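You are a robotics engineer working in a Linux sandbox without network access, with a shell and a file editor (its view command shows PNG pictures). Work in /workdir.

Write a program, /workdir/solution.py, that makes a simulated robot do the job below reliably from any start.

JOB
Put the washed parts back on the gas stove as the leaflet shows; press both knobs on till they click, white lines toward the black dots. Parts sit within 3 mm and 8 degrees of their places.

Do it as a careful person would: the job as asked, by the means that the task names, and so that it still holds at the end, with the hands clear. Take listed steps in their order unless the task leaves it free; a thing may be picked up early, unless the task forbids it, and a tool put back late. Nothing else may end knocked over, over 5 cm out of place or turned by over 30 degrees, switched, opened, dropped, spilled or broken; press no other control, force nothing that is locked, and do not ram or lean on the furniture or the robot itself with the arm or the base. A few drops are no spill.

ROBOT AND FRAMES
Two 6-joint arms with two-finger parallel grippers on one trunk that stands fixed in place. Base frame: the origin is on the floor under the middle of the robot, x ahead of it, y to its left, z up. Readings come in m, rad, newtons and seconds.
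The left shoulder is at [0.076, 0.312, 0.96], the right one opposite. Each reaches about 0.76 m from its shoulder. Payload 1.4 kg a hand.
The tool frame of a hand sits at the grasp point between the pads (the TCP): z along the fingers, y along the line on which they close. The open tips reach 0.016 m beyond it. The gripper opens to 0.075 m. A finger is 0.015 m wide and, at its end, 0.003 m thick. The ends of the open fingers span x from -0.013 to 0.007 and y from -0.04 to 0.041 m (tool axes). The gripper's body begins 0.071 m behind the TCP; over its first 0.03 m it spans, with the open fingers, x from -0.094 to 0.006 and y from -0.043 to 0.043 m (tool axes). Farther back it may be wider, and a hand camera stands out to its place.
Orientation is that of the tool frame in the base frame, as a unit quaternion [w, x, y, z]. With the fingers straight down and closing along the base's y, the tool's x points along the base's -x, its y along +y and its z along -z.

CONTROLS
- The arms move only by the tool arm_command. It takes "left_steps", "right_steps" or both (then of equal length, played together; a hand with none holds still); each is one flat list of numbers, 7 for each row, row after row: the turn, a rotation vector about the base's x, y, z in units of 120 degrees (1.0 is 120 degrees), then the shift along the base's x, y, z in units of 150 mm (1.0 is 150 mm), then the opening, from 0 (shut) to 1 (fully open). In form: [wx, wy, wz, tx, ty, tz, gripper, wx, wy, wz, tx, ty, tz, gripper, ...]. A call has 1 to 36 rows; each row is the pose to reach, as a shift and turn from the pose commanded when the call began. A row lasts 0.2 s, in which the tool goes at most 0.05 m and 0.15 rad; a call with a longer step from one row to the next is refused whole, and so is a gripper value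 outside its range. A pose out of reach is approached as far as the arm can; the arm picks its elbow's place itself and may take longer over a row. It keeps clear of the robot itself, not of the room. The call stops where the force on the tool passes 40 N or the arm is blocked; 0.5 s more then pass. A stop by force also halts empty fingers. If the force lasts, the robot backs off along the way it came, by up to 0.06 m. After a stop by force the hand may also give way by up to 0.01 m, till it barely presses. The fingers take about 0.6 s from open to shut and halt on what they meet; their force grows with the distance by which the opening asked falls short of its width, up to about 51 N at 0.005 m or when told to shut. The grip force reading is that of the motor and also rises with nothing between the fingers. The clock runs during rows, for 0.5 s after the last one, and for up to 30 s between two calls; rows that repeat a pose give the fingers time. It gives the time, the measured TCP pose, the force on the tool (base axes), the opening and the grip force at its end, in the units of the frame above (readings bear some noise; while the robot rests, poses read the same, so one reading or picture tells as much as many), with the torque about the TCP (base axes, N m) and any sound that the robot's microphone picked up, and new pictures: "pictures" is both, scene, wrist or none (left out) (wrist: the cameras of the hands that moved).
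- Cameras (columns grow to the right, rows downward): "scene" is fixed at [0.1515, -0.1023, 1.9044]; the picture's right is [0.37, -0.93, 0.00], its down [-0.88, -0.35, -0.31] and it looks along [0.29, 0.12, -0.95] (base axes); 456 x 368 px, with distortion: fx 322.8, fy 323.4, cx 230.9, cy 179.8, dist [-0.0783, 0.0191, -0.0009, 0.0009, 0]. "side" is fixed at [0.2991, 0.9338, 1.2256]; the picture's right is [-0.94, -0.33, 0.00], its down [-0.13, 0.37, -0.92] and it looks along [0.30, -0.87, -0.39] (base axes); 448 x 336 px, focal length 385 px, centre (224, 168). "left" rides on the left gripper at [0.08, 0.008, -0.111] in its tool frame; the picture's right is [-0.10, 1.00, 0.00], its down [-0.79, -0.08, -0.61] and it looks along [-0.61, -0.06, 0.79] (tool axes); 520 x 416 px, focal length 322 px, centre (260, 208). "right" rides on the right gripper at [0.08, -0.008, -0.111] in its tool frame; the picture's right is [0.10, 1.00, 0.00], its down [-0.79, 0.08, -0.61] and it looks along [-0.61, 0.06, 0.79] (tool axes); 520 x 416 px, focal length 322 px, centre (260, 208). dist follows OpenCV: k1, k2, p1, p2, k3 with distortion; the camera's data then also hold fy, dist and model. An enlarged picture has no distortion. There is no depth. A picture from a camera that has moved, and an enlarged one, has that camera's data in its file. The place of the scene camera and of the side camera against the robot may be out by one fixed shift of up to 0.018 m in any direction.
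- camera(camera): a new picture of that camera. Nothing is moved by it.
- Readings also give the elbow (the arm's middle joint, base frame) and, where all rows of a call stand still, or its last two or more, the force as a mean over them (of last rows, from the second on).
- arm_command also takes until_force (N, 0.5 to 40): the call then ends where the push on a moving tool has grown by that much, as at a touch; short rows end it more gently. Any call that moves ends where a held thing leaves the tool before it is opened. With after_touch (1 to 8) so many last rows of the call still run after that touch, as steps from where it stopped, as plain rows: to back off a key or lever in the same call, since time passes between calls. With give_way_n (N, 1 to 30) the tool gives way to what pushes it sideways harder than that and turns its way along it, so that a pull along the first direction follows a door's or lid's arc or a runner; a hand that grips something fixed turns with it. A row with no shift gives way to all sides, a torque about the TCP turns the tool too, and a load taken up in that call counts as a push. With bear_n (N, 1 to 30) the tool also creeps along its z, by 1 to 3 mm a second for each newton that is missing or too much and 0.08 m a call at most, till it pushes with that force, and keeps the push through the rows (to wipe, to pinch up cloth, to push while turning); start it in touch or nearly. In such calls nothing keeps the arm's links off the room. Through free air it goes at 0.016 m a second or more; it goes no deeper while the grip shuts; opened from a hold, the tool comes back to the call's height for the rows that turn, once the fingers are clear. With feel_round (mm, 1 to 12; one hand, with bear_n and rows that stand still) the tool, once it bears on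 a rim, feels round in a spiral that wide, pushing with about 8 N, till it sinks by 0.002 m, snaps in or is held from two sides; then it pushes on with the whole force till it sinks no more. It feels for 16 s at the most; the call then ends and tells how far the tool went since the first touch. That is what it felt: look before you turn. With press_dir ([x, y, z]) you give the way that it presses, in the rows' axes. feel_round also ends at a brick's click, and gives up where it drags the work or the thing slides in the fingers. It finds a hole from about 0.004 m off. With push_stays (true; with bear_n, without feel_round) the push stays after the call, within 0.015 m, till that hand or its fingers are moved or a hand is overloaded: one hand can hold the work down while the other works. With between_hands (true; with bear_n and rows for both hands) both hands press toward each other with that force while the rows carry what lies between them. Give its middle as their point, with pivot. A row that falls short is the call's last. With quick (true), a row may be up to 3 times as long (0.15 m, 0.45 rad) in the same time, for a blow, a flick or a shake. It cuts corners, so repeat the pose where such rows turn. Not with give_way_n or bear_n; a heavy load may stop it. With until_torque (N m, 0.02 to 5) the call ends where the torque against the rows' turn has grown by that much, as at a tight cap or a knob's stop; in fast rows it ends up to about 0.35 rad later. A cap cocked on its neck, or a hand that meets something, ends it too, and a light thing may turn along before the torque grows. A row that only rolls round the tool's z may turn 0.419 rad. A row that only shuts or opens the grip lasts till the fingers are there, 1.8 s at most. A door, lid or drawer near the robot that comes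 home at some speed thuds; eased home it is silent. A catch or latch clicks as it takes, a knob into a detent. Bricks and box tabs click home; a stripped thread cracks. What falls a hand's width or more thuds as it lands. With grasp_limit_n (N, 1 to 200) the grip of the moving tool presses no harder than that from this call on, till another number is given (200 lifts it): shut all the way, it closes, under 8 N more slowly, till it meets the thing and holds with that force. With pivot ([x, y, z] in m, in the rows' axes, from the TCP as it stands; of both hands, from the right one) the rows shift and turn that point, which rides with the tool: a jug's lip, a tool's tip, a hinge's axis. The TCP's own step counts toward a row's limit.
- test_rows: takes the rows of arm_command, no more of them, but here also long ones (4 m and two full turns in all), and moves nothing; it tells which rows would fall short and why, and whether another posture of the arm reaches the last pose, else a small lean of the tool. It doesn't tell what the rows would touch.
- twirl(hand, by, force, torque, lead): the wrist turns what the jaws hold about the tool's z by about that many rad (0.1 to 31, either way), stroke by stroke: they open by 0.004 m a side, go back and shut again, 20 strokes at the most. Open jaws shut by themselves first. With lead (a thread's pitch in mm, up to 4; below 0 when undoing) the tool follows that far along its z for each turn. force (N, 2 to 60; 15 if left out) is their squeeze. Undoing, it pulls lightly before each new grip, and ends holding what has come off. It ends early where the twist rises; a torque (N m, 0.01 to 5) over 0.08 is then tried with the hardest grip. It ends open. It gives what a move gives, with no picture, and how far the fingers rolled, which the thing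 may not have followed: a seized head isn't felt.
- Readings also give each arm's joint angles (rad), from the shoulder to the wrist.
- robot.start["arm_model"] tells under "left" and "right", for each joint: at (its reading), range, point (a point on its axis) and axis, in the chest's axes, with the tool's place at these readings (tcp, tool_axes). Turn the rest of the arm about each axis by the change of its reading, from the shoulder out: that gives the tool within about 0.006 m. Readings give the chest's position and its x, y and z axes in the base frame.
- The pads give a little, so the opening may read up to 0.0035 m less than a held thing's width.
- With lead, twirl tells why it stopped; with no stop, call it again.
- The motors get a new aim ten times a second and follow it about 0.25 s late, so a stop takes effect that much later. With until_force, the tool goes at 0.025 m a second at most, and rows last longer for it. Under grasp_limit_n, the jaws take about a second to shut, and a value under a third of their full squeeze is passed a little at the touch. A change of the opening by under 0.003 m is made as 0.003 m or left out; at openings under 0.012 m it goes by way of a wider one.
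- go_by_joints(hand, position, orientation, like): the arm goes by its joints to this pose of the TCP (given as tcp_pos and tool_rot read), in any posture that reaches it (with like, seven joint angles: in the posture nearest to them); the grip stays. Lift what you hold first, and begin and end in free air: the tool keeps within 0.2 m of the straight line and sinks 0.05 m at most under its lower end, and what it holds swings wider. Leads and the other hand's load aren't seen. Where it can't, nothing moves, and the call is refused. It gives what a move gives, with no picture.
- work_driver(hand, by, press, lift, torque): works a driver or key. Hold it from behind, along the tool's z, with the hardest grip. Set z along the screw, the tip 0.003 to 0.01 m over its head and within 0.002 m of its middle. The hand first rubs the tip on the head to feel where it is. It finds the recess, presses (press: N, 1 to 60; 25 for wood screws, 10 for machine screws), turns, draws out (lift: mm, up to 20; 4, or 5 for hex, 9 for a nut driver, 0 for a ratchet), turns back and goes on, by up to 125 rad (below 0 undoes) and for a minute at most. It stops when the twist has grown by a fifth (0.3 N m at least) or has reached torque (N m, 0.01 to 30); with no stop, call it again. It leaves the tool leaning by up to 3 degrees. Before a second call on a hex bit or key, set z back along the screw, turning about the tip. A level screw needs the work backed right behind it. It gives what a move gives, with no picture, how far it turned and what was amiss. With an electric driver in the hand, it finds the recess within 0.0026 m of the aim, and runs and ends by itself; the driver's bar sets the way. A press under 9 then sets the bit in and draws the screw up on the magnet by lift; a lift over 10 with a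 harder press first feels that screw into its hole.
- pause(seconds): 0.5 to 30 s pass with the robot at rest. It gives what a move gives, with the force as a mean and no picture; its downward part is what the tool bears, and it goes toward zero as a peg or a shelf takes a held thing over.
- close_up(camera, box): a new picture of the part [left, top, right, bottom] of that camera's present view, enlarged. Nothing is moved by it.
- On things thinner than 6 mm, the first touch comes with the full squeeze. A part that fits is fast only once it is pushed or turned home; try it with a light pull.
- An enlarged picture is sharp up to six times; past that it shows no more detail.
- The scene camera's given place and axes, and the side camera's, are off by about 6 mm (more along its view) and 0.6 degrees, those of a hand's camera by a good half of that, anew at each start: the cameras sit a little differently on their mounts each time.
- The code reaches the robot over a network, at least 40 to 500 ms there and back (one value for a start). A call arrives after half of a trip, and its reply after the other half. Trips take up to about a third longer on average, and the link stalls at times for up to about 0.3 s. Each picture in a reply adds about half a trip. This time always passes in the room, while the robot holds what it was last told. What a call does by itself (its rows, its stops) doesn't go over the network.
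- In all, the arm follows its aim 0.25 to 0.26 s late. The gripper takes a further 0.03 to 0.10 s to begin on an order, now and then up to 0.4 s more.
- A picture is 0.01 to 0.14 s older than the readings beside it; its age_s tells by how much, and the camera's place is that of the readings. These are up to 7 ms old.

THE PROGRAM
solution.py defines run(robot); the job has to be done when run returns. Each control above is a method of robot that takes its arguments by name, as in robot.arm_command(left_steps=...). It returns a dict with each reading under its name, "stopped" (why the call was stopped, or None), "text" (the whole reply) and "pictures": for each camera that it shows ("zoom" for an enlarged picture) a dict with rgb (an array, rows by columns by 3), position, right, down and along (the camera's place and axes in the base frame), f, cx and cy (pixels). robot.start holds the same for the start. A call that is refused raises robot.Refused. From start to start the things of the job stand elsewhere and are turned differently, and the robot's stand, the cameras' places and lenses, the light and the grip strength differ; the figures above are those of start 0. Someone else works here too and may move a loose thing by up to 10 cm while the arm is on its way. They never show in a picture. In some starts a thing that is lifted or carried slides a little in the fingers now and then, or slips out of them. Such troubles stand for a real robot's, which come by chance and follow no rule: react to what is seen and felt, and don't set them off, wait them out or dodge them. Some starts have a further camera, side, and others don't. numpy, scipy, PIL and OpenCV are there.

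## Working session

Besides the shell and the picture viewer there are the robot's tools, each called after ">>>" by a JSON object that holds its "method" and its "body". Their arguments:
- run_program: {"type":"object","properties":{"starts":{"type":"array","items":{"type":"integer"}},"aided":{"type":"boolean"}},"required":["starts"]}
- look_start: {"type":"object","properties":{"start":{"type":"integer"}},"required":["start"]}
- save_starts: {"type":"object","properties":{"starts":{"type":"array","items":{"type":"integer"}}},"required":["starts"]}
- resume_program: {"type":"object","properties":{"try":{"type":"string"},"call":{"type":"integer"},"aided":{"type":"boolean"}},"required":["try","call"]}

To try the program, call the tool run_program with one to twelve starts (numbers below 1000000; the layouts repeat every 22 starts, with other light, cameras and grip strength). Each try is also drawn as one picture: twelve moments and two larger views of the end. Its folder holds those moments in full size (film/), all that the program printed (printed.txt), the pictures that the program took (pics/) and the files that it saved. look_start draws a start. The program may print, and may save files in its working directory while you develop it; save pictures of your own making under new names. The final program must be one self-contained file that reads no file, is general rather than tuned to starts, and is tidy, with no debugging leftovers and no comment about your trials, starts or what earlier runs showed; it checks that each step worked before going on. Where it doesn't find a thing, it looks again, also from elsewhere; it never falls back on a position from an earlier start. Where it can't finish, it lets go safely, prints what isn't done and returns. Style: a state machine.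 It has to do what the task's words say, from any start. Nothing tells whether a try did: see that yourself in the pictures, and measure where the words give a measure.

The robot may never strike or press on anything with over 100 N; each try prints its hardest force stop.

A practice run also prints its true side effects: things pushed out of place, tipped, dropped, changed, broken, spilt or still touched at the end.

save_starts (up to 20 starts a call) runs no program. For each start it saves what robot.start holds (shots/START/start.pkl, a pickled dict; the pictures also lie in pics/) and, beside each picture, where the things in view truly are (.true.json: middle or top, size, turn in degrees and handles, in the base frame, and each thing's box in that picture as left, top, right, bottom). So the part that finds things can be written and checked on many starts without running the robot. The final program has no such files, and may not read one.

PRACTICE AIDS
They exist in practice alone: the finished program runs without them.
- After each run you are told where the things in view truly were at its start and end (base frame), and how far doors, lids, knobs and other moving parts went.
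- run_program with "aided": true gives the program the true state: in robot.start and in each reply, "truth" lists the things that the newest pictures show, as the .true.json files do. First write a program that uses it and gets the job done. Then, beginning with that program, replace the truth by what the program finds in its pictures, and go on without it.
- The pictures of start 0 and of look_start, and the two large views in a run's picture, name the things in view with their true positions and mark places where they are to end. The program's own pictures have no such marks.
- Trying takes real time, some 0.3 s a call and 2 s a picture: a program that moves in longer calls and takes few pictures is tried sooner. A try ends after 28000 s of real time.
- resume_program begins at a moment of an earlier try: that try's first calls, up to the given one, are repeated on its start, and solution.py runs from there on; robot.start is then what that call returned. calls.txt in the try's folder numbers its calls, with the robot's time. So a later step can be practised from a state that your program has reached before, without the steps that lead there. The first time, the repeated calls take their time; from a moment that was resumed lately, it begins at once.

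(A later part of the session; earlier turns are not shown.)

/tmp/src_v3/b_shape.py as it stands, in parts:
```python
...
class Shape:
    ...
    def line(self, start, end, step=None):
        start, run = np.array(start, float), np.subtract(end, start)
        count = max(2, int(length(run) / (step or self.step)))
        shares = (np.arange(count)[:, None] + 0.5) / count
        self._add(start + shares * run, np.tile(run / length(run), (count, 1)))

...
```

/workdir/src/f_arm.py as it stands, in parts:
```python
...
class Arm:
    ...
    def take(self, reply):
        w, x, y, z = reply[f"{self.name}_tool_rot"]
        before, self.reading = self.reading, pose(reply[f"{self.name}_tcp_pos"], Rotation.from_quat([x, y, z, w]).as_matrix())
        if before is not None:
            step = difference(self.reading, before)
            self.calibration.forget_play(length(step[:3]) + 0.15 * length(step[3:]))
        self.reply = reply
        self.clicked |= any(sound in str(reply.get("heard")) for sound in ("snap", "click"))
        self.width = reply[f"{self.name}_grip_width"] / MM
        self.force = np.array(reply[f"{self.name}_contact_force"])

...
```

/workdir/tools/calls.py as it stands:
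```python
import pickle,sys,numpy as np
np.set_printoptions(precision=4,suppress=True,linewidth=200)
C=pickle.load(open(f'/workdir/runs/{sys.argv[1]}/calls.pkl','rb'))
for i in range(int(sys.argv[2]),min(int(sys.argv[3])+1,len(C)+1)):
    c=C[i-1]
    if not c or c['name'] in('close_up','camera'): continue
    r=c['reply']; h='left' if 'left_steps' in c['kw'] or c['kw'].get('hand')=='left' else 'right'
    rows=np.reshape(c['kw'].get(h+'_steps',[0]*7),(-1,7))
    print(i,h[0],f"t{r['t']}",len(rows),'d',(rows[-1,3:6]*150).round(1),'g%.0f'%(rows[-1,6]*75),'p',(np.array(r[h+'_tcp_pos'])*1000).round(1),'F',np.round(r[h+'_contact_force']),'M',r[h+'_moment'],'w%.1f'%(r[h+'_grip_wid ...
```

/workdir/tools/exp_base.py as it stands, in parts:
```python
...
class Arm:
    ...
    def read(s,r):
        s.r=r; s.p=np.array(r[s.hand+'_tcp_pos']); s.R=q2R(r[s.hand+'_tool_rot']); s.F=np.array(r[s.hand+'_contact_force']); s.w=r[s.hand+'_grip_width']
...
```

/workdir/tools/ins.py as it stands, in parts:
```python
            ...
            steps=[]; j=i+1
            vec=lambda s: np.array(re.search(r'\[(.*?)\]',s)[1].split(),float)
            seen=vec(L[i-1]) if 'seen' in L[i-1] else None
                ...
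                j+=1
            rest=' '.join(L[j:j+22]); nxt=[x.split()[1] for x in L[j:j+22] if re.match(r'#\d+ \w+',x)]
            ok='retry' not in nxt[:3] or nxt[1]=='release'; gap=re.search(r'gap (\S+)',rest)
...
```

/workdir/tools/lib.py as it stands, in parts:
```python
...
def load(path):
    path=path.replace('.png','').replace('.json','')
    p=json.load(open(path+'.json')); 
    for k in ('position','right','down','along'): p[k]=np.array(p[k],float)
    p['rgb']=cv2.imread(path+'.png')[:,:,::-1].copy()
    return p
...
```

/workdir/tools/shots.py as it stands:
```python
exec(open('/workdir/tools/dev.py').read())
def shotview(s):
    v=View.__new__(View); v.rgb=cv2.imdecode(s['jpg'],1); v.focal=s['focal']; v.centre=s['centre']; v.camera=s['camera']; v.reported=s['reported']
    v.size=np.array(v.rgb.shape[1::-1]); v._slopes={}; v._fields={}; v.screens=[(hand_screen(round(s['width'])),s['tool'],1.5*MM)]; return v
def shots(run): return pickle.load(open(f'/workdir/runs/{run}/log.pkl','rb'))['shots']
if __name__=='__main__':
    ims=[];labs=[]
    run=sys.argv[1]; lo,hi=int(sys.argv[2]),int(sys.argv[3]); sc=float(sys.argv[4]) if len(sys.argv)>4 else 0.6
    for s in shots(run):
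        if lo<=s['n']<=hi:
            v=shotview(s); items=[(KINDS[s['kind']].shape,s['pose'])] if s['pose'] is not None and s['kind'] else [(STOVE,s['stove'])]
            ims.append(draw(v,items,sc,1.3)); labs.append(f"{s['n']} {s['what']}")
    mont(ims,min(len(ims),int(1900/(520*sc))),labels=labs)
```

```bash
cd /workdir && python tools/ins.py 015 knob | tail -39; python tools/ins.py 015 "burner body" bad | tail -n +22;  python tools/ins.py 015 "crown" bad | tail -n +22; python tools/ins.py 015 "support" bad | tail -n +22
```

```text
g 0 #415 l 0 25 g0 OK  d(0.2,-0.0,12.2) d(-0.0,0.1,7.6) d(0.6,0.5,2.4) d(0.6,0.1,0.3) gap 0.6 press
g 0 #454 r 0 25 g1 OK  d(-0.3,0.2,11.7) d(-0.4,-0.3,5.6) d(-0.0,-0.4,1.0) d(-0.2,-0.2,0.5) gap -0.0 press
g 2 #322 l 0 40 g1 OK  d(0.6,-0.1,12.4) d(0.1,-0.3,11.5) w(1.3,0.8,5.2) d(0.3,-0.0,1.1) d(-0.1,-0.7,0.4) gap 0.4 press
g 2 #385 r 0 5 g1 BAD d(-1.4,-0.2,13.7) d(-2.0,0.9,12.1) w(-1.5,0.7,12.2) gap 12.8 retry
g 2 #402 r 1 5 g1 BAD d(0.6,-0.1,14.4) d(0.1,0.1,12.9) w(0.0,0.2,12.6) gap 12.9 retry
g 2 #417 r 2 5 g1 OK  d(-0.4,-0.0,12.5) d(-0.2,-0.1,8.0) d(-0.1,-0.5,1.9) d(-0.2,0.3,0.2) gap 0.7 press
g 3 #418 l 0 30 g0 OK  d(0.1,-0.6,11.9) d(-0.0,-0.6,6.7) d(0.5,0.1,1.1) d(0.9,-0.0,0.1) gap 0.6 press
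g 3 #449 r 0 15 g0 OK  d(0.1,-0.6,8.5) d(0.2,-0.9,5.5) d(0.4,-0.9,0.5) gap 0.9 press
g 5 #389 l 0 29 g0 OK  d(0.6,1.6,13.0) d(0.6,2.1,11.9) d(0.6,2.7,10.6) w(0.8,-0.8,0.7) gap 1.1 press
g 5 #437 r 0 73 g2 BAD d(-3.0,1.1,11.9) d(-3.6,0.7,7.0) d(-3.6,0.6,5.0) w(-1.4,-1.4,4.6) d(-1.2,-1.7,4.2) gap 8.2 retry
g 5 #485 r 0 15 g0 OK  d(-0.3,0.3,11.5) d(-0.6,-0.8,7.6) d(-1.0,-0.8,3.2) d(-1.1,-0.9,-0.1) gap -0.2 press
g 6 #383 l 0 20 g0 OK  d(0.1,0.2,13.0) d(0.6,0.1,6.9) d(0.4,0.3,2.3) d(1.1,0.6,0.4) gap 0.4 press
g 6 #416 r 0 15 g0 OK  d(0.3,-0.6,12.0) d(0.5,-0.0,6.4) d(0.4,-0.0,1.2) d(0.8,-0.4,-0.6) gap -0.3 press
g 8 #380 l 0 19 g0 BAD d(-0.6,0.3,13.6) d(-0.8,0.2,12.2) w(-0.7,0.3,12.1) gap 12.1 retry
g 8 #393 l 1 19 g0 BAD d(-0.9,-1.0,13.0) d(-1.5,-0.8,12.0) w(-0.8,-0.6,11.8) gap 11.9 retry
g 8 #404 l 2 19 g0 OK  d(0.8,-0.5,15.2) d(1.4,0.1,9.1) d(1.7,0.3,3.3) d(1.8,0.4,-0.3) gap 0.2 press
g 8 #435 r 0 20 g0 OK  d(0.4,-0.3,13.0) d(0.9,-0.3,7.2) d(1.1,-0.3,1.9) d(0.9,-0.7,-0.2) gap -0.1 press
g 13 #375 l 0 20 g0 BAD d(-1.6,0.1,13.0) d(-1.8,0.2,11.3) w(-0.7,1.1,11.2) gap 11.7 retry
g 13 #386 l 1 20 g0 OK  d(0.7,-0.8,13.6) d(-0.3,-0.2,7.9) d(0.1,0.0,2.6) d(0.1,-0.1,0.4) gap -0.1 press
g 13 #419 r 0 1 g1 OK  d(0.5,0.8,13.1) d(-0.0,0.8,7.4) d(-0.1,0.5,2.4) d(0.0,0.6,0.5) gap 0.2 press
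g 15 #431 l 0 29 g1 OK  d(-0.4,0.3,14.2) d(0.2,0.6,7.9) d(0.2,1.3,1.6) d(0.3,0.7,0.9) d(-0.4,-0.3,0.1) gap 0.4 press
g 15 #466 r 0 6 g1 OK  d(0.1,0.4,10.6) d(0.4,1.2,4.8) d(0.6,1.3,1.6) d(0.2,2.0,0.8) gap 1.2 press
g 16 #314 l 0 25 g0 OK  d(-0.4,-0.8,11.3) d(-0.4,-1.1,5.7) d(-0.4,-0.9,0.7) gap 0.6 press
g 16 #348 r 0 5 g1 OK  d(-0.7,1.0,12.2) d(-0.1,0.5,7.0) d(-0.3,0.3,1.3) d(-0.5,0.4,0.1) gap 0.1 press
g 17 #313 l 0 24 g0 OK  d(0.5,-2.3,13.5) d(0.0,-0.6,11.4) d(-0.1,-0.6,10.1) w(-0.1,-1.3,1.5) d(-0.1,-1.4,0.9) d(-0.6,-1.4,-0.1) gap -0.1 press
g 17 #352 r 0 5 g1 BAD d(1.5,2.1,13.3) d(0.9,1.9,12.6) w(0.7,1.1,12.5) gap 13.2 retry
g 17 #371 r 1 6 g1 BAD d(-0.9,-0.5,13.2) d(-1.1,-0.3,12.4) w(-0.7,-0.2,12.3) gap 12.3 retry
g 17 #386 r 2 6 g1 BAD d(-0.3,1.1,13.7) d(-0.2,1.3,13.0) w(-0.2,1.3,13.0) gap 13.5 retry
g 17 #403 r 3 6 g1 BAD d(-1.0,0.3,13.3) d(-1.4,0.6,11.8) w(-1.4,0.1,12.0) gap 12.4 retry
g 17 #417 r 4 5 g1 BAD d(-0.0,1.0,13.4) d(-0.3,1.1,11.7) w(-0.3,0.8,11.8) gap 12.5 retry
g 17 #429 r 5 6 g1 BAD d(0.6,-0.4,13.6) d(0.1,-0.1,12.1) d(0.1,-0.8,11.2) w(0.0,0.5,11.0) gap 10.8 retry
g 17 #441 r 6 6 g1 BAD d(-0.1,0.1,13.7) d(-0.2,-0.0,12.6) w(-0.3,0.4,12.3) gap 12.7 retry
g 17 #476 r 0 20 g0 BAD d(-1.7,0.7,12.8) d(-1.7,0.1,11.4) w(-1.4,-0.0,11.4) d(-1.9,0.2,10.4) gap 10.5 retry
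g 17 #491 r 1 20 g0 OK  d(-1.3,0.7,12.7) d(-1.4,1.4,6.7) d(-1.1,0.8,0.6) gap 0.6 press
g 18 #316 l 0 30 g0 BAD d(1.3,-1.6,14.4) d(0.5,-1.1,11.4) w(2.4,-3.0,11.8) gap 12.4 retry
g 18 #338 l 1 29 g0 OK  d(0.8,1.4,12.4) d(0.3,1.0,10.8) d(0.4,1.9,9.6) w(-0.6,0.0,0.5) gap 0.5 press
g 18 #372 r 0 5 g1 OK  d(0.5,-0.3,13.2) d(0.2,0.0,6.1) d(0.7,0.5,1.9) d(0.5,0.6,1.4) d(0.3,0.4,0.9) gap 0.7 press
g 19 #477 r 0 30 g1 OK  d(-0.7,1.5,11.9) d(-0.7,1.3,8.5) d(-0.7,1.2,2.3) d(-1.2,1.4,0.7) gap 0.9 press
g 19 #515 r 0 15 g1 OK  d(-0.8,-0.6,11.2) d(-0.8,-1.0,5.2) d(-0.8,-0.2,0.1) gap 0.6 press
('small burner crown', 2) tries 1 ok 1 (by wiggle 0)
l 2 #50 l 0 50 g0 BAD d(0.0,-0.3,21.1) d(-0.1,-1.2,18.7) w(3.8,-3.2,20.3) gap 20.9 retry
s 3 #72 r 0 40 g0 BAD d(-0.3,0.7,22.9) d(0.6,0.4,19.4) d(3.5,-0.5,18.1) w(3.1,0.6,18.2) gap 20.7 retry
l 5 #41 l 0 51 g0 OK  d(-0.8,0.2,19.9) d(0.8,-0.2,17.0) d(0.0,-0.4,11.9) d(0.5,-0.0,6.9) w(-0.3,-0.1,2.7) d(-0.1,0.0,1.5) d(-0.3,0.3,-0.5) gap 0.3 release
s 15 #90 r 0 35 g0 BAD d(-1.5,-0.5,20.1) d(0.1,-2.2,18.2) d(3.4,-2.3,16.1) w(4.0,-0.3,11.5) d(4.4,-0.5,9.9) gap 18.0 retry
s 15 #102 r 1 48 g0 BAD d(-0.3,-0.2,22.1) d(0.4,0.1,18.5) d(0.6,-1.7,16.8) w(5.1,-0.7,18.3) gap 24.6 retry
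l 19 #60 r 0 45 g0 BAD d(0.5,0.1,19.9) d(2.1,1.8,17.8) d(3.3,3.2,12.0) d(4.7,3.8,9.4) w(5.1,2.7,9.3) gap 19.0 retry
('small burner crown', 2) tries 1 ok 1 (by wiggle 0)
l 0 #104 r 0 50 g0 OK  d(0.1,0.2,8.4) d(0.2,0.0,5.8) w(-0.1,-0.1,0.5) gap 0.4 release
s 13 #160 l 0 56 g0 BAD d(1.4,-1.3,8.2) d(3.1,-2.8,7.9) w(1.2,-1.5,8.0) gap 8.9 retry
s 13 #188 l 1 56 g0 BAD d(-0.5,0.2,11.1) d(0.9,-0.5,8.5) d(3.7,-2.2,7.8) w(2.9,-3.5,8.8) gap 10.0 retry
('small burner crown', 2) tries 1 ok 1 (by wiggle 0)
p 0 #289 l 0 65 g0 BAD d(0.8,-1.2,9.5) d(1.5,-1.6,7.1) d(4.7,-1.6,6.3) w(2.6,-1.8,6.7) gap 7.2 retry
p 0 #305 l 1 68 g0 BAD d(-1.0,0.0,5.8) d(0.9,1.1,4.2) d(1.0,1.4,3.2) w(5.3,-1.8,5.6) gap 7.5 retry
```

```bash
cd /workdir && awk '/== gas knob of the right/,0' runs/015_start17/log.txt | grep -v sink | cut -c1-150 | head -120; rm -f view/m.png; python tools/shots.py 015_start17 330 392 0.6
```

```text
== gas knob of the right burner right t513
#329 look
  #331 look s0.67 m104 [-1.7 -1.3 -5.2 -22.8 11.2 175.5] tilt0
  #331 drop -0.1
#331 approach g1 lean5 w75.1 F[-6 3 -0] c1.0 tw0
  #333 approach s0.80 m115 [0.2 -0.1 0.1 -0.4 0.1 0.3] tilt0
#333 take
      take [ 0.6  0.3  0.4 -0.3  0.4  0.1] lag [-0.7  1.1 -2.1] F [-6.  1.  1.]
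  #339 in hand s0.84 m107 [0.3 0.0 0.2 -0.1 -0.3 -0.5] tilt1
#339 carry g1 lean6 w34.0 F[0 0 -2] 
#341 align g1 lean6 w34.0 F[4 0 -1] seat
  #342 in hand s0.82 m102 [-0.5 -1.0 -0.1 0.2 -0.2 0.2] tilt0
  #342 stove s0.54 m103 [0.9 2.4 2.6 0.8 -0.2 0.2]
      seen [-3.2 -3.8 24.5 -0.8  0.2  1. ] lag [1.5 1.3 1.7] F [ 4.  0. -1.]
#345 align g1 lean5 w34.0 F[2 1 0] seat
  #346 in hand s0.84 m109 [-0.1 0.2 0.3 0.0 -0.1 0.0] tilt0
  #347 stove s0.62 m117 [-0.6 1.0 -1.2 -0.2 -0.1 -0.0]
      seen [ 0.4 -1.1 18.2  0.1  0.1 -0.1] lag [-0.6  2.7 -0.7] F [2. 1. 0.]
#350 align g1 lean5 w34.0 F[-4 -1 0] seat
  #351 in hand s0.85 m111 [0.0 -0.3 -0.2 0.0 0.0 -0.0] tilt0
  #352 stove s0.61 m100 [0.6 -1.6 -0.7 -0.1 -0.1 -0.1]
      seen [ 0.1  0.6 17.3  0.4  0.1 -0. ] lag [-0.   2.3 -1.1] F [-4. -1.  0.]
#352 insert
      down [ 1.5  2.1 13.3  0.4 -0.1  0.1] lag [-1.5  0.1 -2.7] F [-6. -2.  4.]
      down [ 0.9  1.9 12.6  0.9  0.2 -0.1] lag [-0.9  0.4 -7.5] F [ 4. -1. 11.]
      wiggle [ 0.7  1.1 12.5  1.4 -0.5 -0.1] lag [-1.7 -0.5 -7.5] F [ 4. -0. 11.]
#355 confirm
  #356 in hand s0.85 m106 [0.1 0.4 0.2 -0.1 0.1 0.0] tilt1
  #356 gap 13.2 [1.1 2.2 12.7 1.3 -0.4 -0.1]
#356 retry
#357 align g1 lean6 w34.0 F[-4 -0 -2] seat
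  #358 in hand s0.83 m107 [-0.1 -0.1 -0.0 0.0 -0.0 0.0] tilt1
  #358 stove s0.61 m106 [0.1 -0.3 0.3 0.0 -0.1 -0.1]
      seen [ 1.3  2.  24.6  1.5 -0.   0.1] lag [-0.5  1.  -0.6] F [-4. -0. -2.]
#365 align g1 lean6 w34.0 F[-7 -1 0] seat
  #366 in hand s0.85 m111 [-0.1 0.0 -0.0 -0.0 0.0 -0.1] tilt0
  #367 stove s0.60 m104 [-0.4 1.0 -0.5 -0.1 0.0 0.1]
      seen [ 1.6 -0.7 16.   0.1 -0.2 -0.4] lag [-0.3  0.8 -1.2] F [-7. -1.  0.]
#369 align g1 lean6 w34.0 F[2 1 1] seat
  #370 in hand s0.85 m110 [0.1 -0.1 -0.1 -0.0 0.1 0.0] tilt0
  #371 stove s0.60 m106 [-0.3 1.2 -0.2 -0.1 0.0 0.1]
      seen [ 0.2 -0.2 15.8  0.   0.1 -0.1] lag [-1.1  0.1 -1.1] F [2. 1. 1.]
#371 insert
      down [-0.9 -0.5 13.2  0.3  0.2 -0.1] lag [-0.3  0.7 -4. ] F [ 6. -0.  8.]
      down [-1.1 -0.3 12.4  0.5  0.1 -0.1] lag [-0.1  0.5 -8.7] F [ 5. -1. 12.]
      wiggle [-0.7 -0.2 12.3  0.5  0.6  0.3] lag [ 0.5  0.8 -8.5] F [-2. -3. 11.]
#374 confirm
  #375 in hand s0.85 m112 [0.1 -0.1 -0.2 -0.0 -0.2 -0.1] tilt1
  #375 gap 12.3 [-1.0 -1.3 12.1 0.5 0.4 0.2]
#375 retry
#376 align g1 lean6 w34.0 F[0 0 -2] seat
  #377 in hand s0.83 m107 [-0.2 0.0 0.1 0.1 0.0 0.2] tilt1
  #377 stove s0.60 m112 [0.4 -0.6 0.4 -0.1 -0.2 -0.0]
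      seen [-0.9 -3.5 23.1  0.7  0.8  0.6] lag [0.1 1.2 0.9] F [ 0.  0. -2.]
#384 align g1 lean6 w34.0 F[-7 -1 -1] seat
  #385 in hand s0.86 m111 [0.2 0.4 0.1 0.1 0.1 -0.2] tilt0
  #386 stove s0.60 m96 [-0.1 -0.1 -0.5 0.2 0.2 -0.0]
      seen [ 0.8  0.3 18.2 -0.1 -0.1 -0.1] lag [-0.8  1.6 -2.1] F [-7. -1. -1.]
#386 insert
      down [-0.3  1.1 13.7  0.4  0.3  0.1] lag [-0.6  0.6 -3. ] F [6. 1. 6.]
      down [-0.2  1.3 13.   0.7  0.4  0.3] lag [-0.6  0.4 -7.8] F [ 4. -0.  9.]
      wiggle [-0.2  1.3 13.   1.   0.4  0.4] lag [-0.5 -0.8 -7.8] F [-1. -2.  8.]
#389 confirm
  #390 in hand s0.85 m110 [-0.1 -0.2 0.2 -0.1 -0.1 0.0] tilt1
  #390 gap 13.5 [-0.4 2.9 13.2 0.9 0.3 0.5]
#390 retry
#391 align g1 lean6 w34.0 F[-2 0 -2] seat
  #392 in hand s0.84 m107 [-0.0 0.1 -0.1 0.1 -0.0 0.1] tilt1
  #392 stove s0.62 m111 [0.3 -0.5 0.5 -0.1 -0.2 0.0]
      seen [ 1.9  1.7 23.6  1.1  0.6  0.7] lag [-1.   1.5  0.2] F [-2.  0. -2.]
#397 align g1 lean5 w34.0 F[-6 0 -1] seat
  #398 in hand s0.84 m108 [0.1 -0.0 -0.2 -0.1 -0.0 -0.1] tilt0
  #399 stove s0.62 m111 [-0.3 0.7 -1.0 -0.1 0.1 0.0]
      seen [-0.  -1.1 16.2 -0.2 -0.  -0.3] lag [ 0.1  0.5 -1.3] F [-6.  0. -1.]
#401 align g1 lean6 w34.0 F[1 0 1] seat
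  #402 in hand s0.84 m108 [-0.3 0.2 0.0 0.1 0.2 -0.1] tilt0
  #403 stove s0.60 m101 [-0.1 0.3 0.5 0.1 -0.0 -0.0]
      seen [ 0.  -0.5 16.1 -0.   0.1  0.1] lag [-1.3  1.8 -1.5] F [1. 0. 1.]
#403 insert
      down [-1.   0.3 13.3  0.1  0.4  0.1] lag [-0.3  1.6 -4.2] F [3. 1. 7.]
      down [-1.4  0.6 11.8  0.3  0.4  0.1] lag [ 0.1  1.3 -8.2] F [ 3. -2. 15.]
      wiggle [-1.4  0.1 12.   0.8  0.3  0.2] lag [ 1.4  1.3 -8.4] F [ 3. -2. 13.]
#406 confirm
  #407 in hand s0.84 m108 [0.1 -0.1 0.2 -0.1 -0.2 0.2] tilt1
  #407 gap 12.4 [-2.7 0.4 12.1 0.8 0.1 0.4]
#407 retry
#408 align g1 lean6 w34.0 F[0 1 -3] seat
  #409 in hand s0.84 m107 [0.1 -0.1 -0.2 0.1 -0.0 0.0] tilt1
  #409 stove s0.60 m107 [0.8 -1.3 1.1 0.1 -0.2 -0.0]
      seen [-5.5 -0.8 21.5  0.8  0.4  0.8] lag [1.1 1.8 2.1] F [ 0.  1. -3.]
#415 align g1 lean5 w34.0 F[-5 -1 0] seat
  #416 in hand s0.84 m108 [-0.0 0.1 0.0 -0.1 0.2 -0.2] tilt0
  #417 stove s0.61 m98 [0.1 0.6 -0.4 0.1 0.1 -0.1]
      seen [ 0.5 -0.6 16.2  0.2  0.2 -0.3] lag [ 0.3  2.2 -1.6] F [-5. -1.  0.]
#417 insert
      down [-0.   1.  13.4  0.2 -0.  -0.2] lag [ 0.3  1.2 -4.3] F [ 2. -0.  6.]
      down [-0.3  1.1 11.7  0.7 -0.  -0.1] lag [ 0.6  1.1 -8.1] F [ 2. -3. 14.]
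      wiggle [-0.3  0.8 11.8  1.1 -0.3  0.1] lag [ 0.8  0.5 -8.3] F [ 4. -3. 13.]
#420 confirm
  #421 in hand s0.86 m111 [0.1 0.0 0.3 0.0 -0.0 0.1] tilt1
  #421 gap 12.5 [1.2 1.3 12.2 1.1 -0.3 0.2]
#421 retry
#422 align g1 lean6 w34.0 F[0 -1 -4] seat
  #423 in hand s0.85 m110 [0.0 -0.4 -0.3 0.0 -0.1 0.0] tilt1
  #423 stove s0.58 m104 [0.1 0.5 1.4 0.3 0.0 0.0]
      seen [ 1.8  1.8 22.4  1.  -0.2  0.5] lag [-0.7  1.1  0.9] F [ 0. -1. -4.]
#427 align g1 lean6 w34.0 F[-2 -2 0] seat
  #428 in hand s0.85 m110 [-0.1 0.3 0.2 0.1 0.2 -0.2] tilt0
  #429 stove s0.59 m108 [-0.8 1.2 -0.8 -0.1 -0.1 0.2]
      seen [ 0.8 -0.6 18.3 -0.   0.1 -0.3] lag [ 0.3  0.2 -2.5] F [-2. -2.  0.]
#429 insert
      down [ 0.6 -0.4 13.6  0.2  0.  -0.5] lag [-0.3  0.7 -3.4] F [6. 1. 6.]
      down [ 0.1 -0.1 12.1  0.6  0.1 -0.4] lag [ 0.2  0.5 -7.4] F [-7. -4. 10.]
      down [ 0.1 -0.8 11.2  1.2  0.  -0.4] lag [  0.2   1.3 -12. ] F [ 2. -4. 17.]
      wiggle [ 0.   0.5 11.   0.8  0.1 -0.3] lag [  0.1   0.9 -11.8] F [ 0. -6. 19.]
#433 confirm
  #434 in hand s0.86 m113 [-0.0 -0.1 -0.4 -0.1 -0.2 0.1] tilt1
  #434 gap 10.8 [-0.2 -1.8 10.6 0.7 -0.1 -0.2]
#434 retry
#435 align g1 lean6 w34.0 F[-0 0 -3] seat
```

View /workdir/view/m.png

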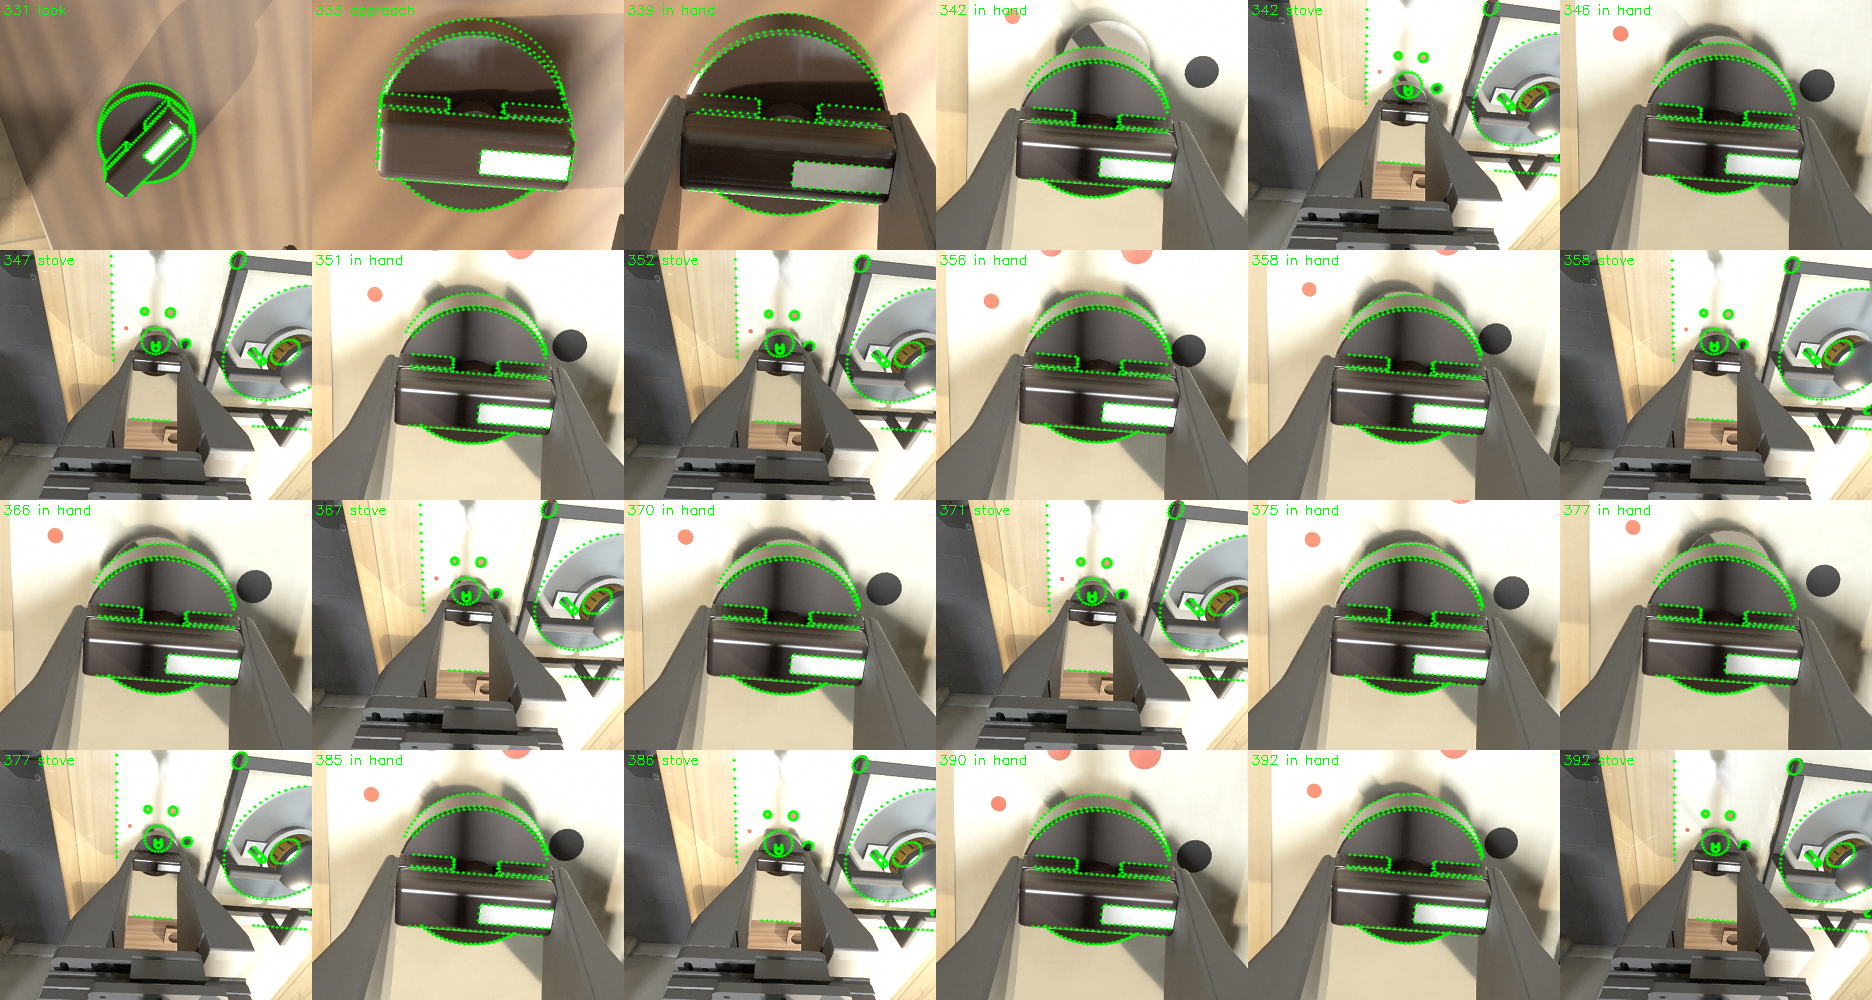

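```bash
cd /workdir && wc -l runs/015_start17/calls.txt && sed -n 350,357p runs/015_start17/calls.txt | cut -c1-200; python tools/calls.py 015_start17 350 356; awk '/== small burner body/,/== large burner crown/' runs/015_start15/log.txt | grep -v sink | cut -c1-150 | head -90
```

```text
511 runs/015_start17/calls.txt
350 546.0 s arm_command
351 546.1 s close_up
352 546.6 s camera
353 547.7 s arm_command
354 548.7 s arm_command
355 552.8 s arm_command
356 552.8 s close_up
357 554.5 s arm_command
350 r t546.0 1 d [ 0.5 -0.3 -0.2] g0 p [ 499.8 -139.3  860.1] F [-4. -1.  0.] M [-0.06, 0.02, 0.04] w34.0 gf 55.2   
353 r t547.7 2 d [-0.2 -0.5 -5.5] g0 p [ 501.1 -137.7  856.2] F [-6. -2.  4.] M [-0.08, 0.04, 0.01] w34.0 gf 55.0   
354 r t548.7 2 d [ 0.   0.  -5.5] g0 p [ 500.5 -138.   855.5] F [ 4. -1. 11.] M [-0.23, 0.15, -0.01] w34.0 gf 55.1   
355 r t552.8 17 d [-1.  -1.8  0. ] g0 p [ 500.3 -138.9  855.5] F [ 4. -0. 11.] M [-0.16, 0.16, 0.02] w34.0 gf 54.7   
== small burner body of the right burner right t169
#69 look
  #71 look s0.71 m194 [1.6 -0.7 -1.0 -0.7 -0.0 -0.5] tilt0
  #71 drop -0.9
#71 approach g0 lean35 w74.9 F[-8 2 -0] c0.3 tw0
  #73 approach s0.70 m145 [1.2 -4.5 1.1 0.1 -0.3 -0.1] tilt1
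#73 take
      take [-0.7  0.2  0.5  0.3  0.1 -0.1] lag [ 0.5  1.8 -1.9] F [-6.  2.  2.]
  #79 in hand s0.69 m116 [1.0 2.2 -0.8 0.8 1.2 -1.0] tilt1
#79 carry g0 lean35 w23.8 F[8 -3 -2] 
#80 align g0 lean35 w23.8 F[1 1 1] seat
  #81 in hand s0.77 m152 [0.3 0.6 -0.8 0.2 -0.3 0.3] tilt0
  #81 stove s0.56 m201 [0.5 3.0 -1.4 0.1 0.0 -0.2]
      seen [-1.3 -0.8 35.7  0.1  0.3  0.9] lag [ 1.1 -1.6  0.2] F [1. 1. 1.]
#88 align g0 lean35 w23.4 F[4 0 1] seat
  #89 in hand s0.77 m150 [-0.4 0.1 0.9 0.1 0.1 -0.1] tilt0
  #90 stove s0.62 m227 [-0.6 -0.0 0.7 0.1 0.1 0.1]
      seen [-0.5  0.6 25.7 -0.2  0.  -0.1] lag [-0.9 -0.7 -0.7] F [4. 0. 1.]
#90 insert
      down [-1.5 -0.5 20.1 -0.3  0.3 -0.2] lag [ 0.8  0.2 -0.4] F [4. 2. 4.]
      down [ 0.1 -2.2 18.2 -0.4 -0.4 -0.5] lag [-0.8  1.9 -4.2] F [-4. -1.  5.]
      down [ 3.4 -2.3 16.1 -0.7 -1.5 -0.4] lag [-3.9  2.  -8. ] F [4. 1. 8.]
      wiggle [ 4.  -0.3 11.5 -0.5 -2.1 -1. ] lag [-7.5  2.4 -3.6] F [-7. -4. -1.]
      down [ 4.4 -0.5  9.9 -0.6 -2.3 -0.9] lag [-7.9  2.6 -7.5] F [ 4. -0.  5.]
#95 confirm
  #96 in hand s0.68 m99 [-3.0 1.6 0.2 5.0 12.2 -2.5] tilt11
  #96 gap 18.0 [2.5 0.7 10.3 4.3 10.0 -3.4]
#96 retry
#97 align g0 lean48 w23.4 F[-0 0 -3] seat
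  #98 in hand s0.68 m104 [-0.1 0.2 -0.0 0.0 0.1 -0.0] tilt11
  #98 stove s0.52 m161 [0.0 0.8 0.8 0.1 -0.1 0.0]
      seen [ 5.8 -1.  28.6  4.1 10.4 -3.4] lag [0.3 0.1 2.9] F [-0.  0. -3.]
#100 align g0 lean48 w23.4 F[-2 -1 -2] seat
  #101 in hand s0.70 m110 [0.0 0.2 0.4 -0.0 -0.3 0.2] tilt0
  #102 stove s0.70 m298 [-0.8 -0.0 -0.1 -0.1 0.0 0.0]
      seen [-0.   0.1 24.6  0.2 -0.2  0. ] lag [ 2.4 -0.   3.8] F [-2. -1. -2.]
#102 insert
      down [-0.3 -0.2 22.1  0.2 -0.5  0.1] lag [2.8 0.6 0.7] F [2. 1. 1.]
      down [ 0.4  0.1 18.5 -0.  -0.5  0.1] lag [ 2.1  0.2 -1.1] F [-11.  -2.   4.]
      down [ 0.6 -1.7 16.8 -0.9 -0.7 -0.1] lag [ 2.   2.  -4.8] F [-4.  0.  9.]
      wiggle [ 5.1 -0.7 18.3 -1.4 -2.2 -0.4] lag [-2.4  3.  -6.6] F [-5. -2.  5.]
#106 confirm
  #107 in hand s0.58 m68 [-4.4 1.3 0.0 3.0 10.1 -0.9] tilt8
  #107 gap 24.6 [2.9 -0.6 18.7 1.6 7.9 -1.2]
#107 retry
#108 align g0 lean58 w23.4 F[3 1 -3] seat
  #109 in hand s0.56 m60 [0.6 -0.4 -0.3 -0.3 0.1 -0.7] tilt9
  #109 stove s0.61 m283 [0.6 -1.6 0.0 -0.0 -0.0 -0.2]
#109 carry g0 lean58 w23.4 F[3 1 -3] 
#110 align g0 lean58 w23.4 F[4 2 -3] rest
  #111 in hand s0.56 m61 [0.1 -0.5 -0.1 0.1 0.7 -1.1] tilt1
  #111 stove s0.68 m739 [-0.1 0.2 0.3 0.0 -0.2 0.0]
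      seen [-0.7 -1.6 11.4 -0.3  1.6 -1.4] lag [1.1 0.8 3. ] F [ 4.  2. -3.]
#114 insert
      down [ 1.4  0.9 -0.3  0.2 -0.5  0.2] lag [-0.1  0.1 -0.2] F [-3. -2.  1.]
#115 release
#118 choose
== small burner body of the right burner right t261
#118 look
  #121 stove s0.72 m542 [0.2 -1.4 -1.0 0.0 0.2 -0.2]
  #121 look s0.69 m159 [1.4 0.4 0.5 -0.4 0.1 1.4] tilt0
  #121 drop 0.2
#121 approach g0 lean30 w74.9 F[-7 -2 -2] c0.2 tw0
  #123 approach s0.80 m178 [-0.2 -0.2 0.7 0.4 0.1 0.1] tilt0
#123 take
      take [ 0.5 -0.8 -0.9  0.1  0.1 -0. ] lag [0.8 2.1 0.2] F [-1.  0.  1.]
  #131 in hand s0.75 m141 [0.3 -0.2 0.1 0.3 0.3 -1.1] tilt0
#131 carry g0 lean30 w23.4 F[-0 0 -4] 
#132 align g0 lean30 w23.4 F[3 1 1] seat
  #133 in hand s0.84 m172 [-0.1 0.1 0.3 0.0 -0.0 0.1] tilt1
  #133 stove s0.63 m313 [-0.2 -0.1 0.4 -0.1 0.0 0.1]
      seen [-2.7  0.8 35.9  0.1  0.6  0.3] lag [ 2.7 -1.1 -1. ] F [3. 1. 1.]
#140 align g0 lean30 w23.4 F[-10 -1 -1] seat
  #141 in hand s0.82 m165 [-0.0 0.3 0.3 -0.2 0.1 -0.2] tilt1
  #142 stove s0.70 m335 [0.9 -0.9 0.2 -0.0 0.2 -0.3]
      seen [-2.1 -0.2 23.2 -0.3  0.4 -0.1] lag [ 1.2 -0.5  1. ] F [-10.  -1.  -1.]
#146 align g0 lean30 w23.4 F[0 1 -3] seat
  #147 in hand s0.84 m170 [-0.1 -0.3 -0.2 0.2 0.0 0.0] tilt0
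  #148 stove s0.68 m316 [0.5 -0.7 1.1 0.1 -0.0 0.1]
      seen [-0.3  0.6 23.6  0.3 -0.1  0.1] lag [ 2.3 -0.1  4.5] F [ 0.  1. -3.]
#148 insert
      down [-0.   0.2 23.   0.4 -0.1  0.1] lag [ 2.5 -0.1 -0.4] F [-4. -1.  0.]
      down [ 0.6  1.3 17.4  0.1 -0.1  0.2] lag [ 1.9 -1.4 -0.3] F [-1.  0.  1.]
      down [ 0.9  0.3 12.4  0.2 -0.1  0. ] lag [ 1.6 -0.4 -0.7] F [1. 1. 2.]
      down [ 1.1 -0.   6.7  0.1 -0.1 -0.1] lag [ 1.4 -0.2 -0.5] F [0. 0. 2.]
      down [-0.1  0.3  1.7  0.2 -0.2  0. ] lag [ 2.6 -0.6 -1. ] F [2. 1. 1.]
      down [ 0.6  0.  -1.3  0.2 -0.2  0. ] lag [ 1.9 -0.4 -1.3] F [0. 0. 3.]
#154 confirm
  #155 in hand s0.74 m130 [0.2 0.1 -0.6 0.0 0.0 -0.1] tilt0
  #155 gap -1.7 [0.9 0.2 -1.8 0.2 -0.2 -0.0]
```

```bash
cd /workdir && for s in 0 2 3 5 6 8 13 15 16 17 18 19; do echo "--- $s"; grep -v "^      " runs/015_start$s/log.txt | awk '/^==/{printf "\n%s: ", substr($2,1,1) substr($3,1,1) substr($4,1,3) "/" substr($(NF-1),1,1); next} /^#[0-9]+ (look|approach|take|carry|retry|release|check|recover|let_go|survey|inspect)/{printf "%s ", ($2=="look" ? $1 : substr($2,1,3))} /align.*rest$/{printf "REST "} /!.*stopped/{printf "[%s] ", substr($0,20,60)}' | awk '{ if ($0 !~ /: #[0-9]+ app tak car (ret )*rel che $/ && $0 !~ /: #[0-9]+ app tak car REST rel $/) print }'; done
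```

```text
--- 0
sur 
psof/l: #331 
gkof/l: #364 app 
gkof/l: #369 sur 
gkof/r: #429 app tak car rel che ins 
--- 2
sur 
sbcap/r: #197 app 
gkof/r: #364 app tak car ret ret rel che ins 
--- 3
sur 
sbcro/r: #127 app tak [n row 4 (right hand): the held thing left the tool; the comm] rec let sur 
gkof/r: #432 app tak car rel che ins 
--- 5
sur 
gkof/r: #405 app tak car ret car REST rel 
gkof/r: #460 app tak car rel che ins 
--- 6
sur 
lbbod/l: #18 app 
gkof/r: #397 app tak car rel che ins 
--- 8
sur 
sbcro/r: #115 
lbcap/l: #175 app 
lbcap/l: #180 sur 
psof/l: #275 app tak car [n row 5 (left hand): the held thing left the tool; the comma] rec let sur 
gkof/r: #418 app tak car rel che ins 
--- 13
sur 
lbcap/l: #219 app 
gkof/r: #400 app tak car rel che ins 
--- 15
sur 
sbbod/r: #69 app tak car ret ret car REST rel 
psof/r: #356 app 
psof/r: #361 sur 
gkof/r: #446 app tak car rel che ins 
--- 16
sur 
gkof/r: #328 app tak car rel che ins 
--- 17
sur 
lbcap/r: #194 
gkof/r: #329 app tak car ret ret ret ret ret ret ret car REST rel 
gkof/r: #457 app tak car ret rel che ins 
--- 18
sur 
gkof/r: #353 app tak car rel che ins 
--- 19
sur 
lbbod/r: #41 app tak car ret car REST rel 
lbbod/r: #76 app tak [ row 5 (right hand): the held thing left the tool; the comma] rec let sur 
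gkof/r: #490 app tak car rel che ins 
```

```bash
cd /workdir && show(){ awk -v a=$2 -v b=$3 '{ if (match($0,/^ *#[0-9]+/)) { n=substr($0,RSTART,RLENGTH); gsub(/[ #]/,"",n); n+=0 } if (n>=a && n<=b) print }' runs/015_start$1/log.txt | grep -v "sink\|found" | cut -c1-140; }; echo "== 0"; show 0 325 385 | head -42; echo "== 2"; show 2 197 207; echo "== 6"; show 6 18 28;  echo "== 8"; show 8 115 122; show 8 175 199; echo "== 13"; show 13 219 229; echo == 15; show 15 356 380
```

```text
== 0
#326 confirm
  #327 in hand s0.48 m142 [-0.4 0.2 -0.5 0.0 0.1 0.1] tilt1
  #327 gap 0.2 [0.3 0.3 -0.6 -0.2 -0.5 0.4]
#327 release
#330 check
  #331 stove s0.60 m145 [-6.9 1.6 -0.8 0.3 0.3 1.3]
  #331 placed s0.66 m262 [5.2 -1.6 -0.5 0.0 -0.4 -0.9] tilt0
#331 choose
== pan support of the left burner left t483
#331 look
  #334 stove s0.60 m252 [0.5 0.6 -0.5 -0.0 -0.0 -0.1]
  #334 look s0.62 m472 [-5.4 2.2 0.8 0.0 0.6 0.5] tilt0
#334 choose
== pan support of the right burner right t494
#335 look
  #337 look s0.65 m533 [2.8 -0.6 -1.9 -0.5 -0.7 0.1] tilt4
  #337 drop -0.5
#337 approach g0 lean55 w75.0 F[-0 -0 2] c1.1 tw0
  #339 approach s0.57 m407 [-0.0 -1.1 0.0 -0.0 -0.1 -0.2] tilt3
#339 take
      take [-0.5 -0.8 -0.4 -0.   0.1 -0.2] lag [-1.6  0.5 -0.8] F [-12.   3.   2.]
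  #348 in hand s0.64 m406 [0.3 -0.2 -0.3 0.1 0.0 -0.6] tilt4
#348 carry g0 lean55 w5.9 F[7 -2 -6] 
#349 align g0 lean55 w5.9 F[-4 -1 -1] seat
  #350 in hand s0.68 m409 [0.3 -0.1 0.5 -0.0 -0.1 -0.0] tilt2
  #350 stove s0.76 m239 [2.3 -0.6 0.4 -0.0 -0.4 -0.2]
      seen [ 0.1 -2.7 25.3 -2.4  0.6  2.8] lag [-1.5  2.8 -3. ] F [-4. -1. -1.]
#353 align g0 lean55 w5.9 F[-1 0 -1] seat
  #354 in hand s0.67 m381 [-0.4 -0.2 -0.1 -0.0 -0.1 -0.1] tilt0
  #355 stove s0.50 m79 [-0.4 1.1 0.2 0.1 0.0 0.2]
      seen [-0.7 -0.8 12.3 -0.2 -0.2 -0.4] lag [-1.1  4.2 -3.5] F [-1.  0. -1.]
#355 insert
      down [-1.5 -0.   7.  -0.1  0.1 -0.2] lag [ 0.3  4.3 -3.7] F [ 1. -0. -0.]
      down [-1.1 -0.3  1.6  0.  -0.2 -0.2] lag [ 0.   4.6 -3.7] F [ 0.  0. -1.]
      down [ 0.4  0.2  0.   0.  -0.6 -0.1] lag [-1.5  4.  -5.1] F [-2. -1.  1.]
#358 confirm
  #359 in hand s0.59 m297 [-0.3 0.2 -0.6 -0.1 0.3 0.0] tilt0
  #359 gap 0.5 [0.6 0.3 0.0 -0.1 -0.3 -0.1]
#359 release
#362 check
  #363 stove s0.63 m154 [3.6 -0.6 -0.8 0.4 0.7 -0.9]
  #363 placed s0.63 m406 [-1.1 0.8 0.3 -0.5 -0.1 0.7] tilt0
== 2
  #197 stove s0.53 m175 [-0.9 1.2 -0.0 0.1 -0.3 0.1]
  #197 placed s0.83 m74 [0.6 1.4 0.3 0.1 -0.4 0.7] tilt0
#197 choose
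== small burner cap of the right burner right t387
#197 look
  #199 look s0.71 m64 [1.2 -1.2 -7.3 -9.9 -20.5 16.4] tilt29
  #199 drop -4.4
#199 approach g0 lean30 w75.0 F[-0 0 2] c0.3 tw0
  #201 approach s0.26 m-18 [1.0 -5.0 -0.8 1.0 -1.5 1.6] tilt28
#202 choose
== small burner cap of the right burner right t403
#202 look
  #204 look s0.77 m71 [1.0 0.2 -0.3 16.9 -27.8 31.5] tilt40
  #204 drop 4.2
#204 approach g1 lean30 w75.0 F[-4 5 -0] c1.6 tw0
  #206 approach s0.81 m76 [5.5 1.9 1.7 0.1 -0.6 0.2] tilt40
#206 take
      take [ 0.1  0.2 -0.1  0.2 -0.2  0.2] lag [ 1.5 -1.3 -0.5] F [-3.  3.  2.]
== 6
  #18 stove s0.70 m460 [1.2 1.8 1.6 0.1 -0.3 0.5]
#18 choose
== large burner body of the left burner left t72
#18 look
  #20 look s0.67 m182 [0.7 2.0 -1.3 1.1 1.5 -0.1] tilt0
  #20 drop -1.1
#20 approach g0 lean30 w74.9 F[-7 -2 0] c3.1 tw0
  #22 approach s0.07 m-95 [2.1 -2.1 12.4 -0.4 0.3 -0.4] tilt1
#23 choose
== large burner body of the left burner left t90
#23 look
  #25 look s0.63 m154 [-45.6 8.3 1.2 0.4 -0.5 0.6] tilt1
  #25 drop 1.0
#25 approach g0 lean30 w74.9 F[-0 -1 -2] c3.1 tw0
  #27 approach s0.66 m175 [1.2 4.6 -0.4 -0.1 -0.1 0.3] tilt0
#27 take
      take [ 0.3  0.4  0.2  0.  -0.2  0.2] lag [ 1.4 -1.5 -1.5] F [4. 4. 0.]
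== 8
  #115 stove s0.55 m201 [-0.5 0.9 0.6 0.1 -0.1 -0.2]
  #115 placed s0.67 m77 [0.8 0.3 -0.2 -0.1 -0.0 0.2] tilt0
#115 choose
== small burner crown of the right burner right t232
#115 look
  #117 look s0.70 m95 [2.3 2.3 -3.0 -0.8 -2.4 -7.2] tilt0
  #117 drop -2.2
#117 choose
== small burner crown of the right burner left t248
#119 look
  #121 look s0.71 m120 [0.8 -1.9 1.1 -0.2 -0.5 5.2] tilt1
  #121 drop 0.4
#121 approach g1 lean30 w74.9 F[-3 0 0] c4.8 tw0
#175 look
  #177 look s0.75 m95 [1.0 2.0 0.6 -7.8 -7.8 1.8] tilt1
  #177 drop 2.5
#177 approach g0 lean45 w74.9 F[-6 -0 1] c0.7 tw0
  #179 approach s0.21 m-19 [3.0 -3.5 5.5 -1.4 0.6 0.0] tilt1
#180 choose
== large burner cap of the left burner left t353
#180 look
  #182 look s0.19 m-16 [19.2 -24.9 27.8 77.6 -11.7 7.8] tilt79
#182 survey
#195 calibrate
#195 choose
== large burner cap of the left burner left t364
#195 look
  #197 look s0.78 m96 [0.8 0.8 0.2 -4.6 -7.5 8.0] tilt0
  #197 drop 1.7
#197 approach g0 lean45 w74.9 F[-7 -0 -1] c0.8 tw0
  #199 approach s0.69 m84 [2.7 2.4 -1.1 -1.3 -1.1 0.0] tilt1
#199 take
      take [ 0.3 -0.1 -0.3 -0.3 -0.2 -0.1] lag [ 1.1 -1.1  0. ] F [-4.  0.  2.]
== 13
  #219 stove s0.54 m183 [-0.7 2.2 0.6 -0.0 0.2 0.1]
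  #219 placed s0.56 m32 [0.9 -0.7 0.1 -0.1 -0.1 -0.1] tilt0
#219 choose
== large burner cap of the left burner left t403
#219 look
  #221 look s0.70 m84 [0.8 -0.4 -0.5 -8.3 7.4 -5.1] tilt1
  #221 drop 1.4
#221 approach g0 lean40 w75.1 F[-5 0 -1] c0.6 tw0
  #223 approach s0.45 m28 [2.5 -3.2 -2.7 -0.6 -0.0 0.0] tilt0
#224 choose
== large burner cap of the left burner left t418
#224 look
  #226 look s0.69 m80 [-0.1 1.0 -0.1 -0.3 -0.3 10.0] tilt1
  #226 drop 1.0
#226 approach g0 lean40 w75.1 F[-6 -1 -0] c0.6 tw0
  #228 approach s0.50 m30 [2.1 -3.5 -2.7 -0.4 -0.1 -0.0] tilt1
#228 take
      take [ 0.8  0.4  0.2 -0.1 -0.2 -0.1] lag [ 0.1 -0.7 -1.3] F [-0. -2.  2.]
== 15
#356 look
  #358 look s0.74 m645 [1.5 -1.6 -2.4 -0.6 -0.5 0.1] tilt5
  #358 drop -1.8
#358 approach g0 lean50 w74.9 F[-7 3 -0] c1.0 tw0
  #360 approach s0.10 m-231 [-8.9 -13.2 16.3 -4.1 -3.0 -0.9] tilt0
#361 choose
== pan support of the right burner right t673
#361 look
  #363 look s0.28 m-18 [34.7 14.9 13.7 -5.3 0.3 1.4] tilt4
#363 survey
#375 calibrate
#375 choose
== pan support of the right burner right t682
#375 look
  #377 look s0.71 m583 [2.1 -2.8 -1.7 -0.5 -0.8 0.3] tilt4
  #377 drop -0.9
#377 approach g0 lean65 w74.9 F[-8 4 -0] c1.9 tw0
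  #379 approach s0.62 m359 [0.9 0.4 -1.7 0.1 -0.0 -0.5] tilt4
#379 take
      take [-0.6 -0.2  0.6 -0.2  0.2  0. ] lag [ 0.5  0.6 -2.3] F [6. 0. 0.]
```

```bash
cd /workdir && cat > tools/insplot.py <<'E'
"""usage: insplot.py RUNPREFIX..: where parts went in or stuck, radial (x) / lateral (y)"""
import sys,glob,re,numpy as np,cv2,pickle
E={'body':21,'crown':9,'cap':6,'support':8,'knob':13}
ims={k:np.full((380,380,3),255,np.uint8) for k in E}
for k,im in ims.items():
    for r in (1,2,3): cv2.circle(im,(190,190),50*r,(210,210,210),1)
    cv2.line(im,(0,190),(380,190),(210,210,210)); cv2.line(im,(190,0),(190,380),(210,210,210)); cv2.putText(im,k,(5,20),0,0.7,(0,0,0),2)
for pre in sys.argv[1:]:
  for d in glob.glob(f'/workdir/runs/{pre}_start*'):
    L=open(d+'/log.txt').read().split('\n'); C=pickle.load(open(d+'/calls.pkl','rb'))
    for i,l in enumerate(L):
        if l.startswith('=='): w=l.split(); part=w[w.index('of')-1]; arm=w[-2]
        if ' align ' in l: where=l.split()[-1]
        if l.endswith(' insert') and where=='seat':
            n=int(l.split()[0][1:]); p=np.array(C[n]['reply'][arm+'_tcp_pos'])[:2]-(0.06,0.3 if arm=='left' else -0.3); p/=np.linalg.norm(p); R=np.array([p,[-p[1],p[0]]])
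            vec=lambda s: np.array(re.search(r'\[(.*?)\]',s)[1].split(),float)
            P=[vec(L[i-1])] if 'seen' in L[i-1] else []; j=i+1; wig=False
            while L[j].startswith('  '):
                if 'wiggle' in L[j]: wig=True
                if L[j].startswith('      down') and not wig: P.append(vec(L[j]))
                j+=1
            nxt=[x.split()[1] for x in L[j:j+22] if re.match(r'#\d+ \w+',x)]; ok=nxt[1]!='retry' and not wig
            P=np.array(P); h=E[part]+(0.6 if not ok else -0.5); a=np.array([np.interp(-h,-np.minimum.accumulate(P[:,2]),P[:,c]) for c in (0,1)])
            if not ok: a=P[max(np.argmax(P[:,2]<E[part]+1.2),0),:2]
            q=R@a; cv2.circle(ims[part],(int(190+50*q[0]),int(190-50*q[1])),5,(0,160,0) if ok else (0,0,255),-1 if arm=='left' else 2)
cv2.imwrite('/workdir/view/m.png',np.hstack(list(ims.values())))
E
rm -f view/m.png; python tools/insplot.py 015
```

```text
(no output)
```

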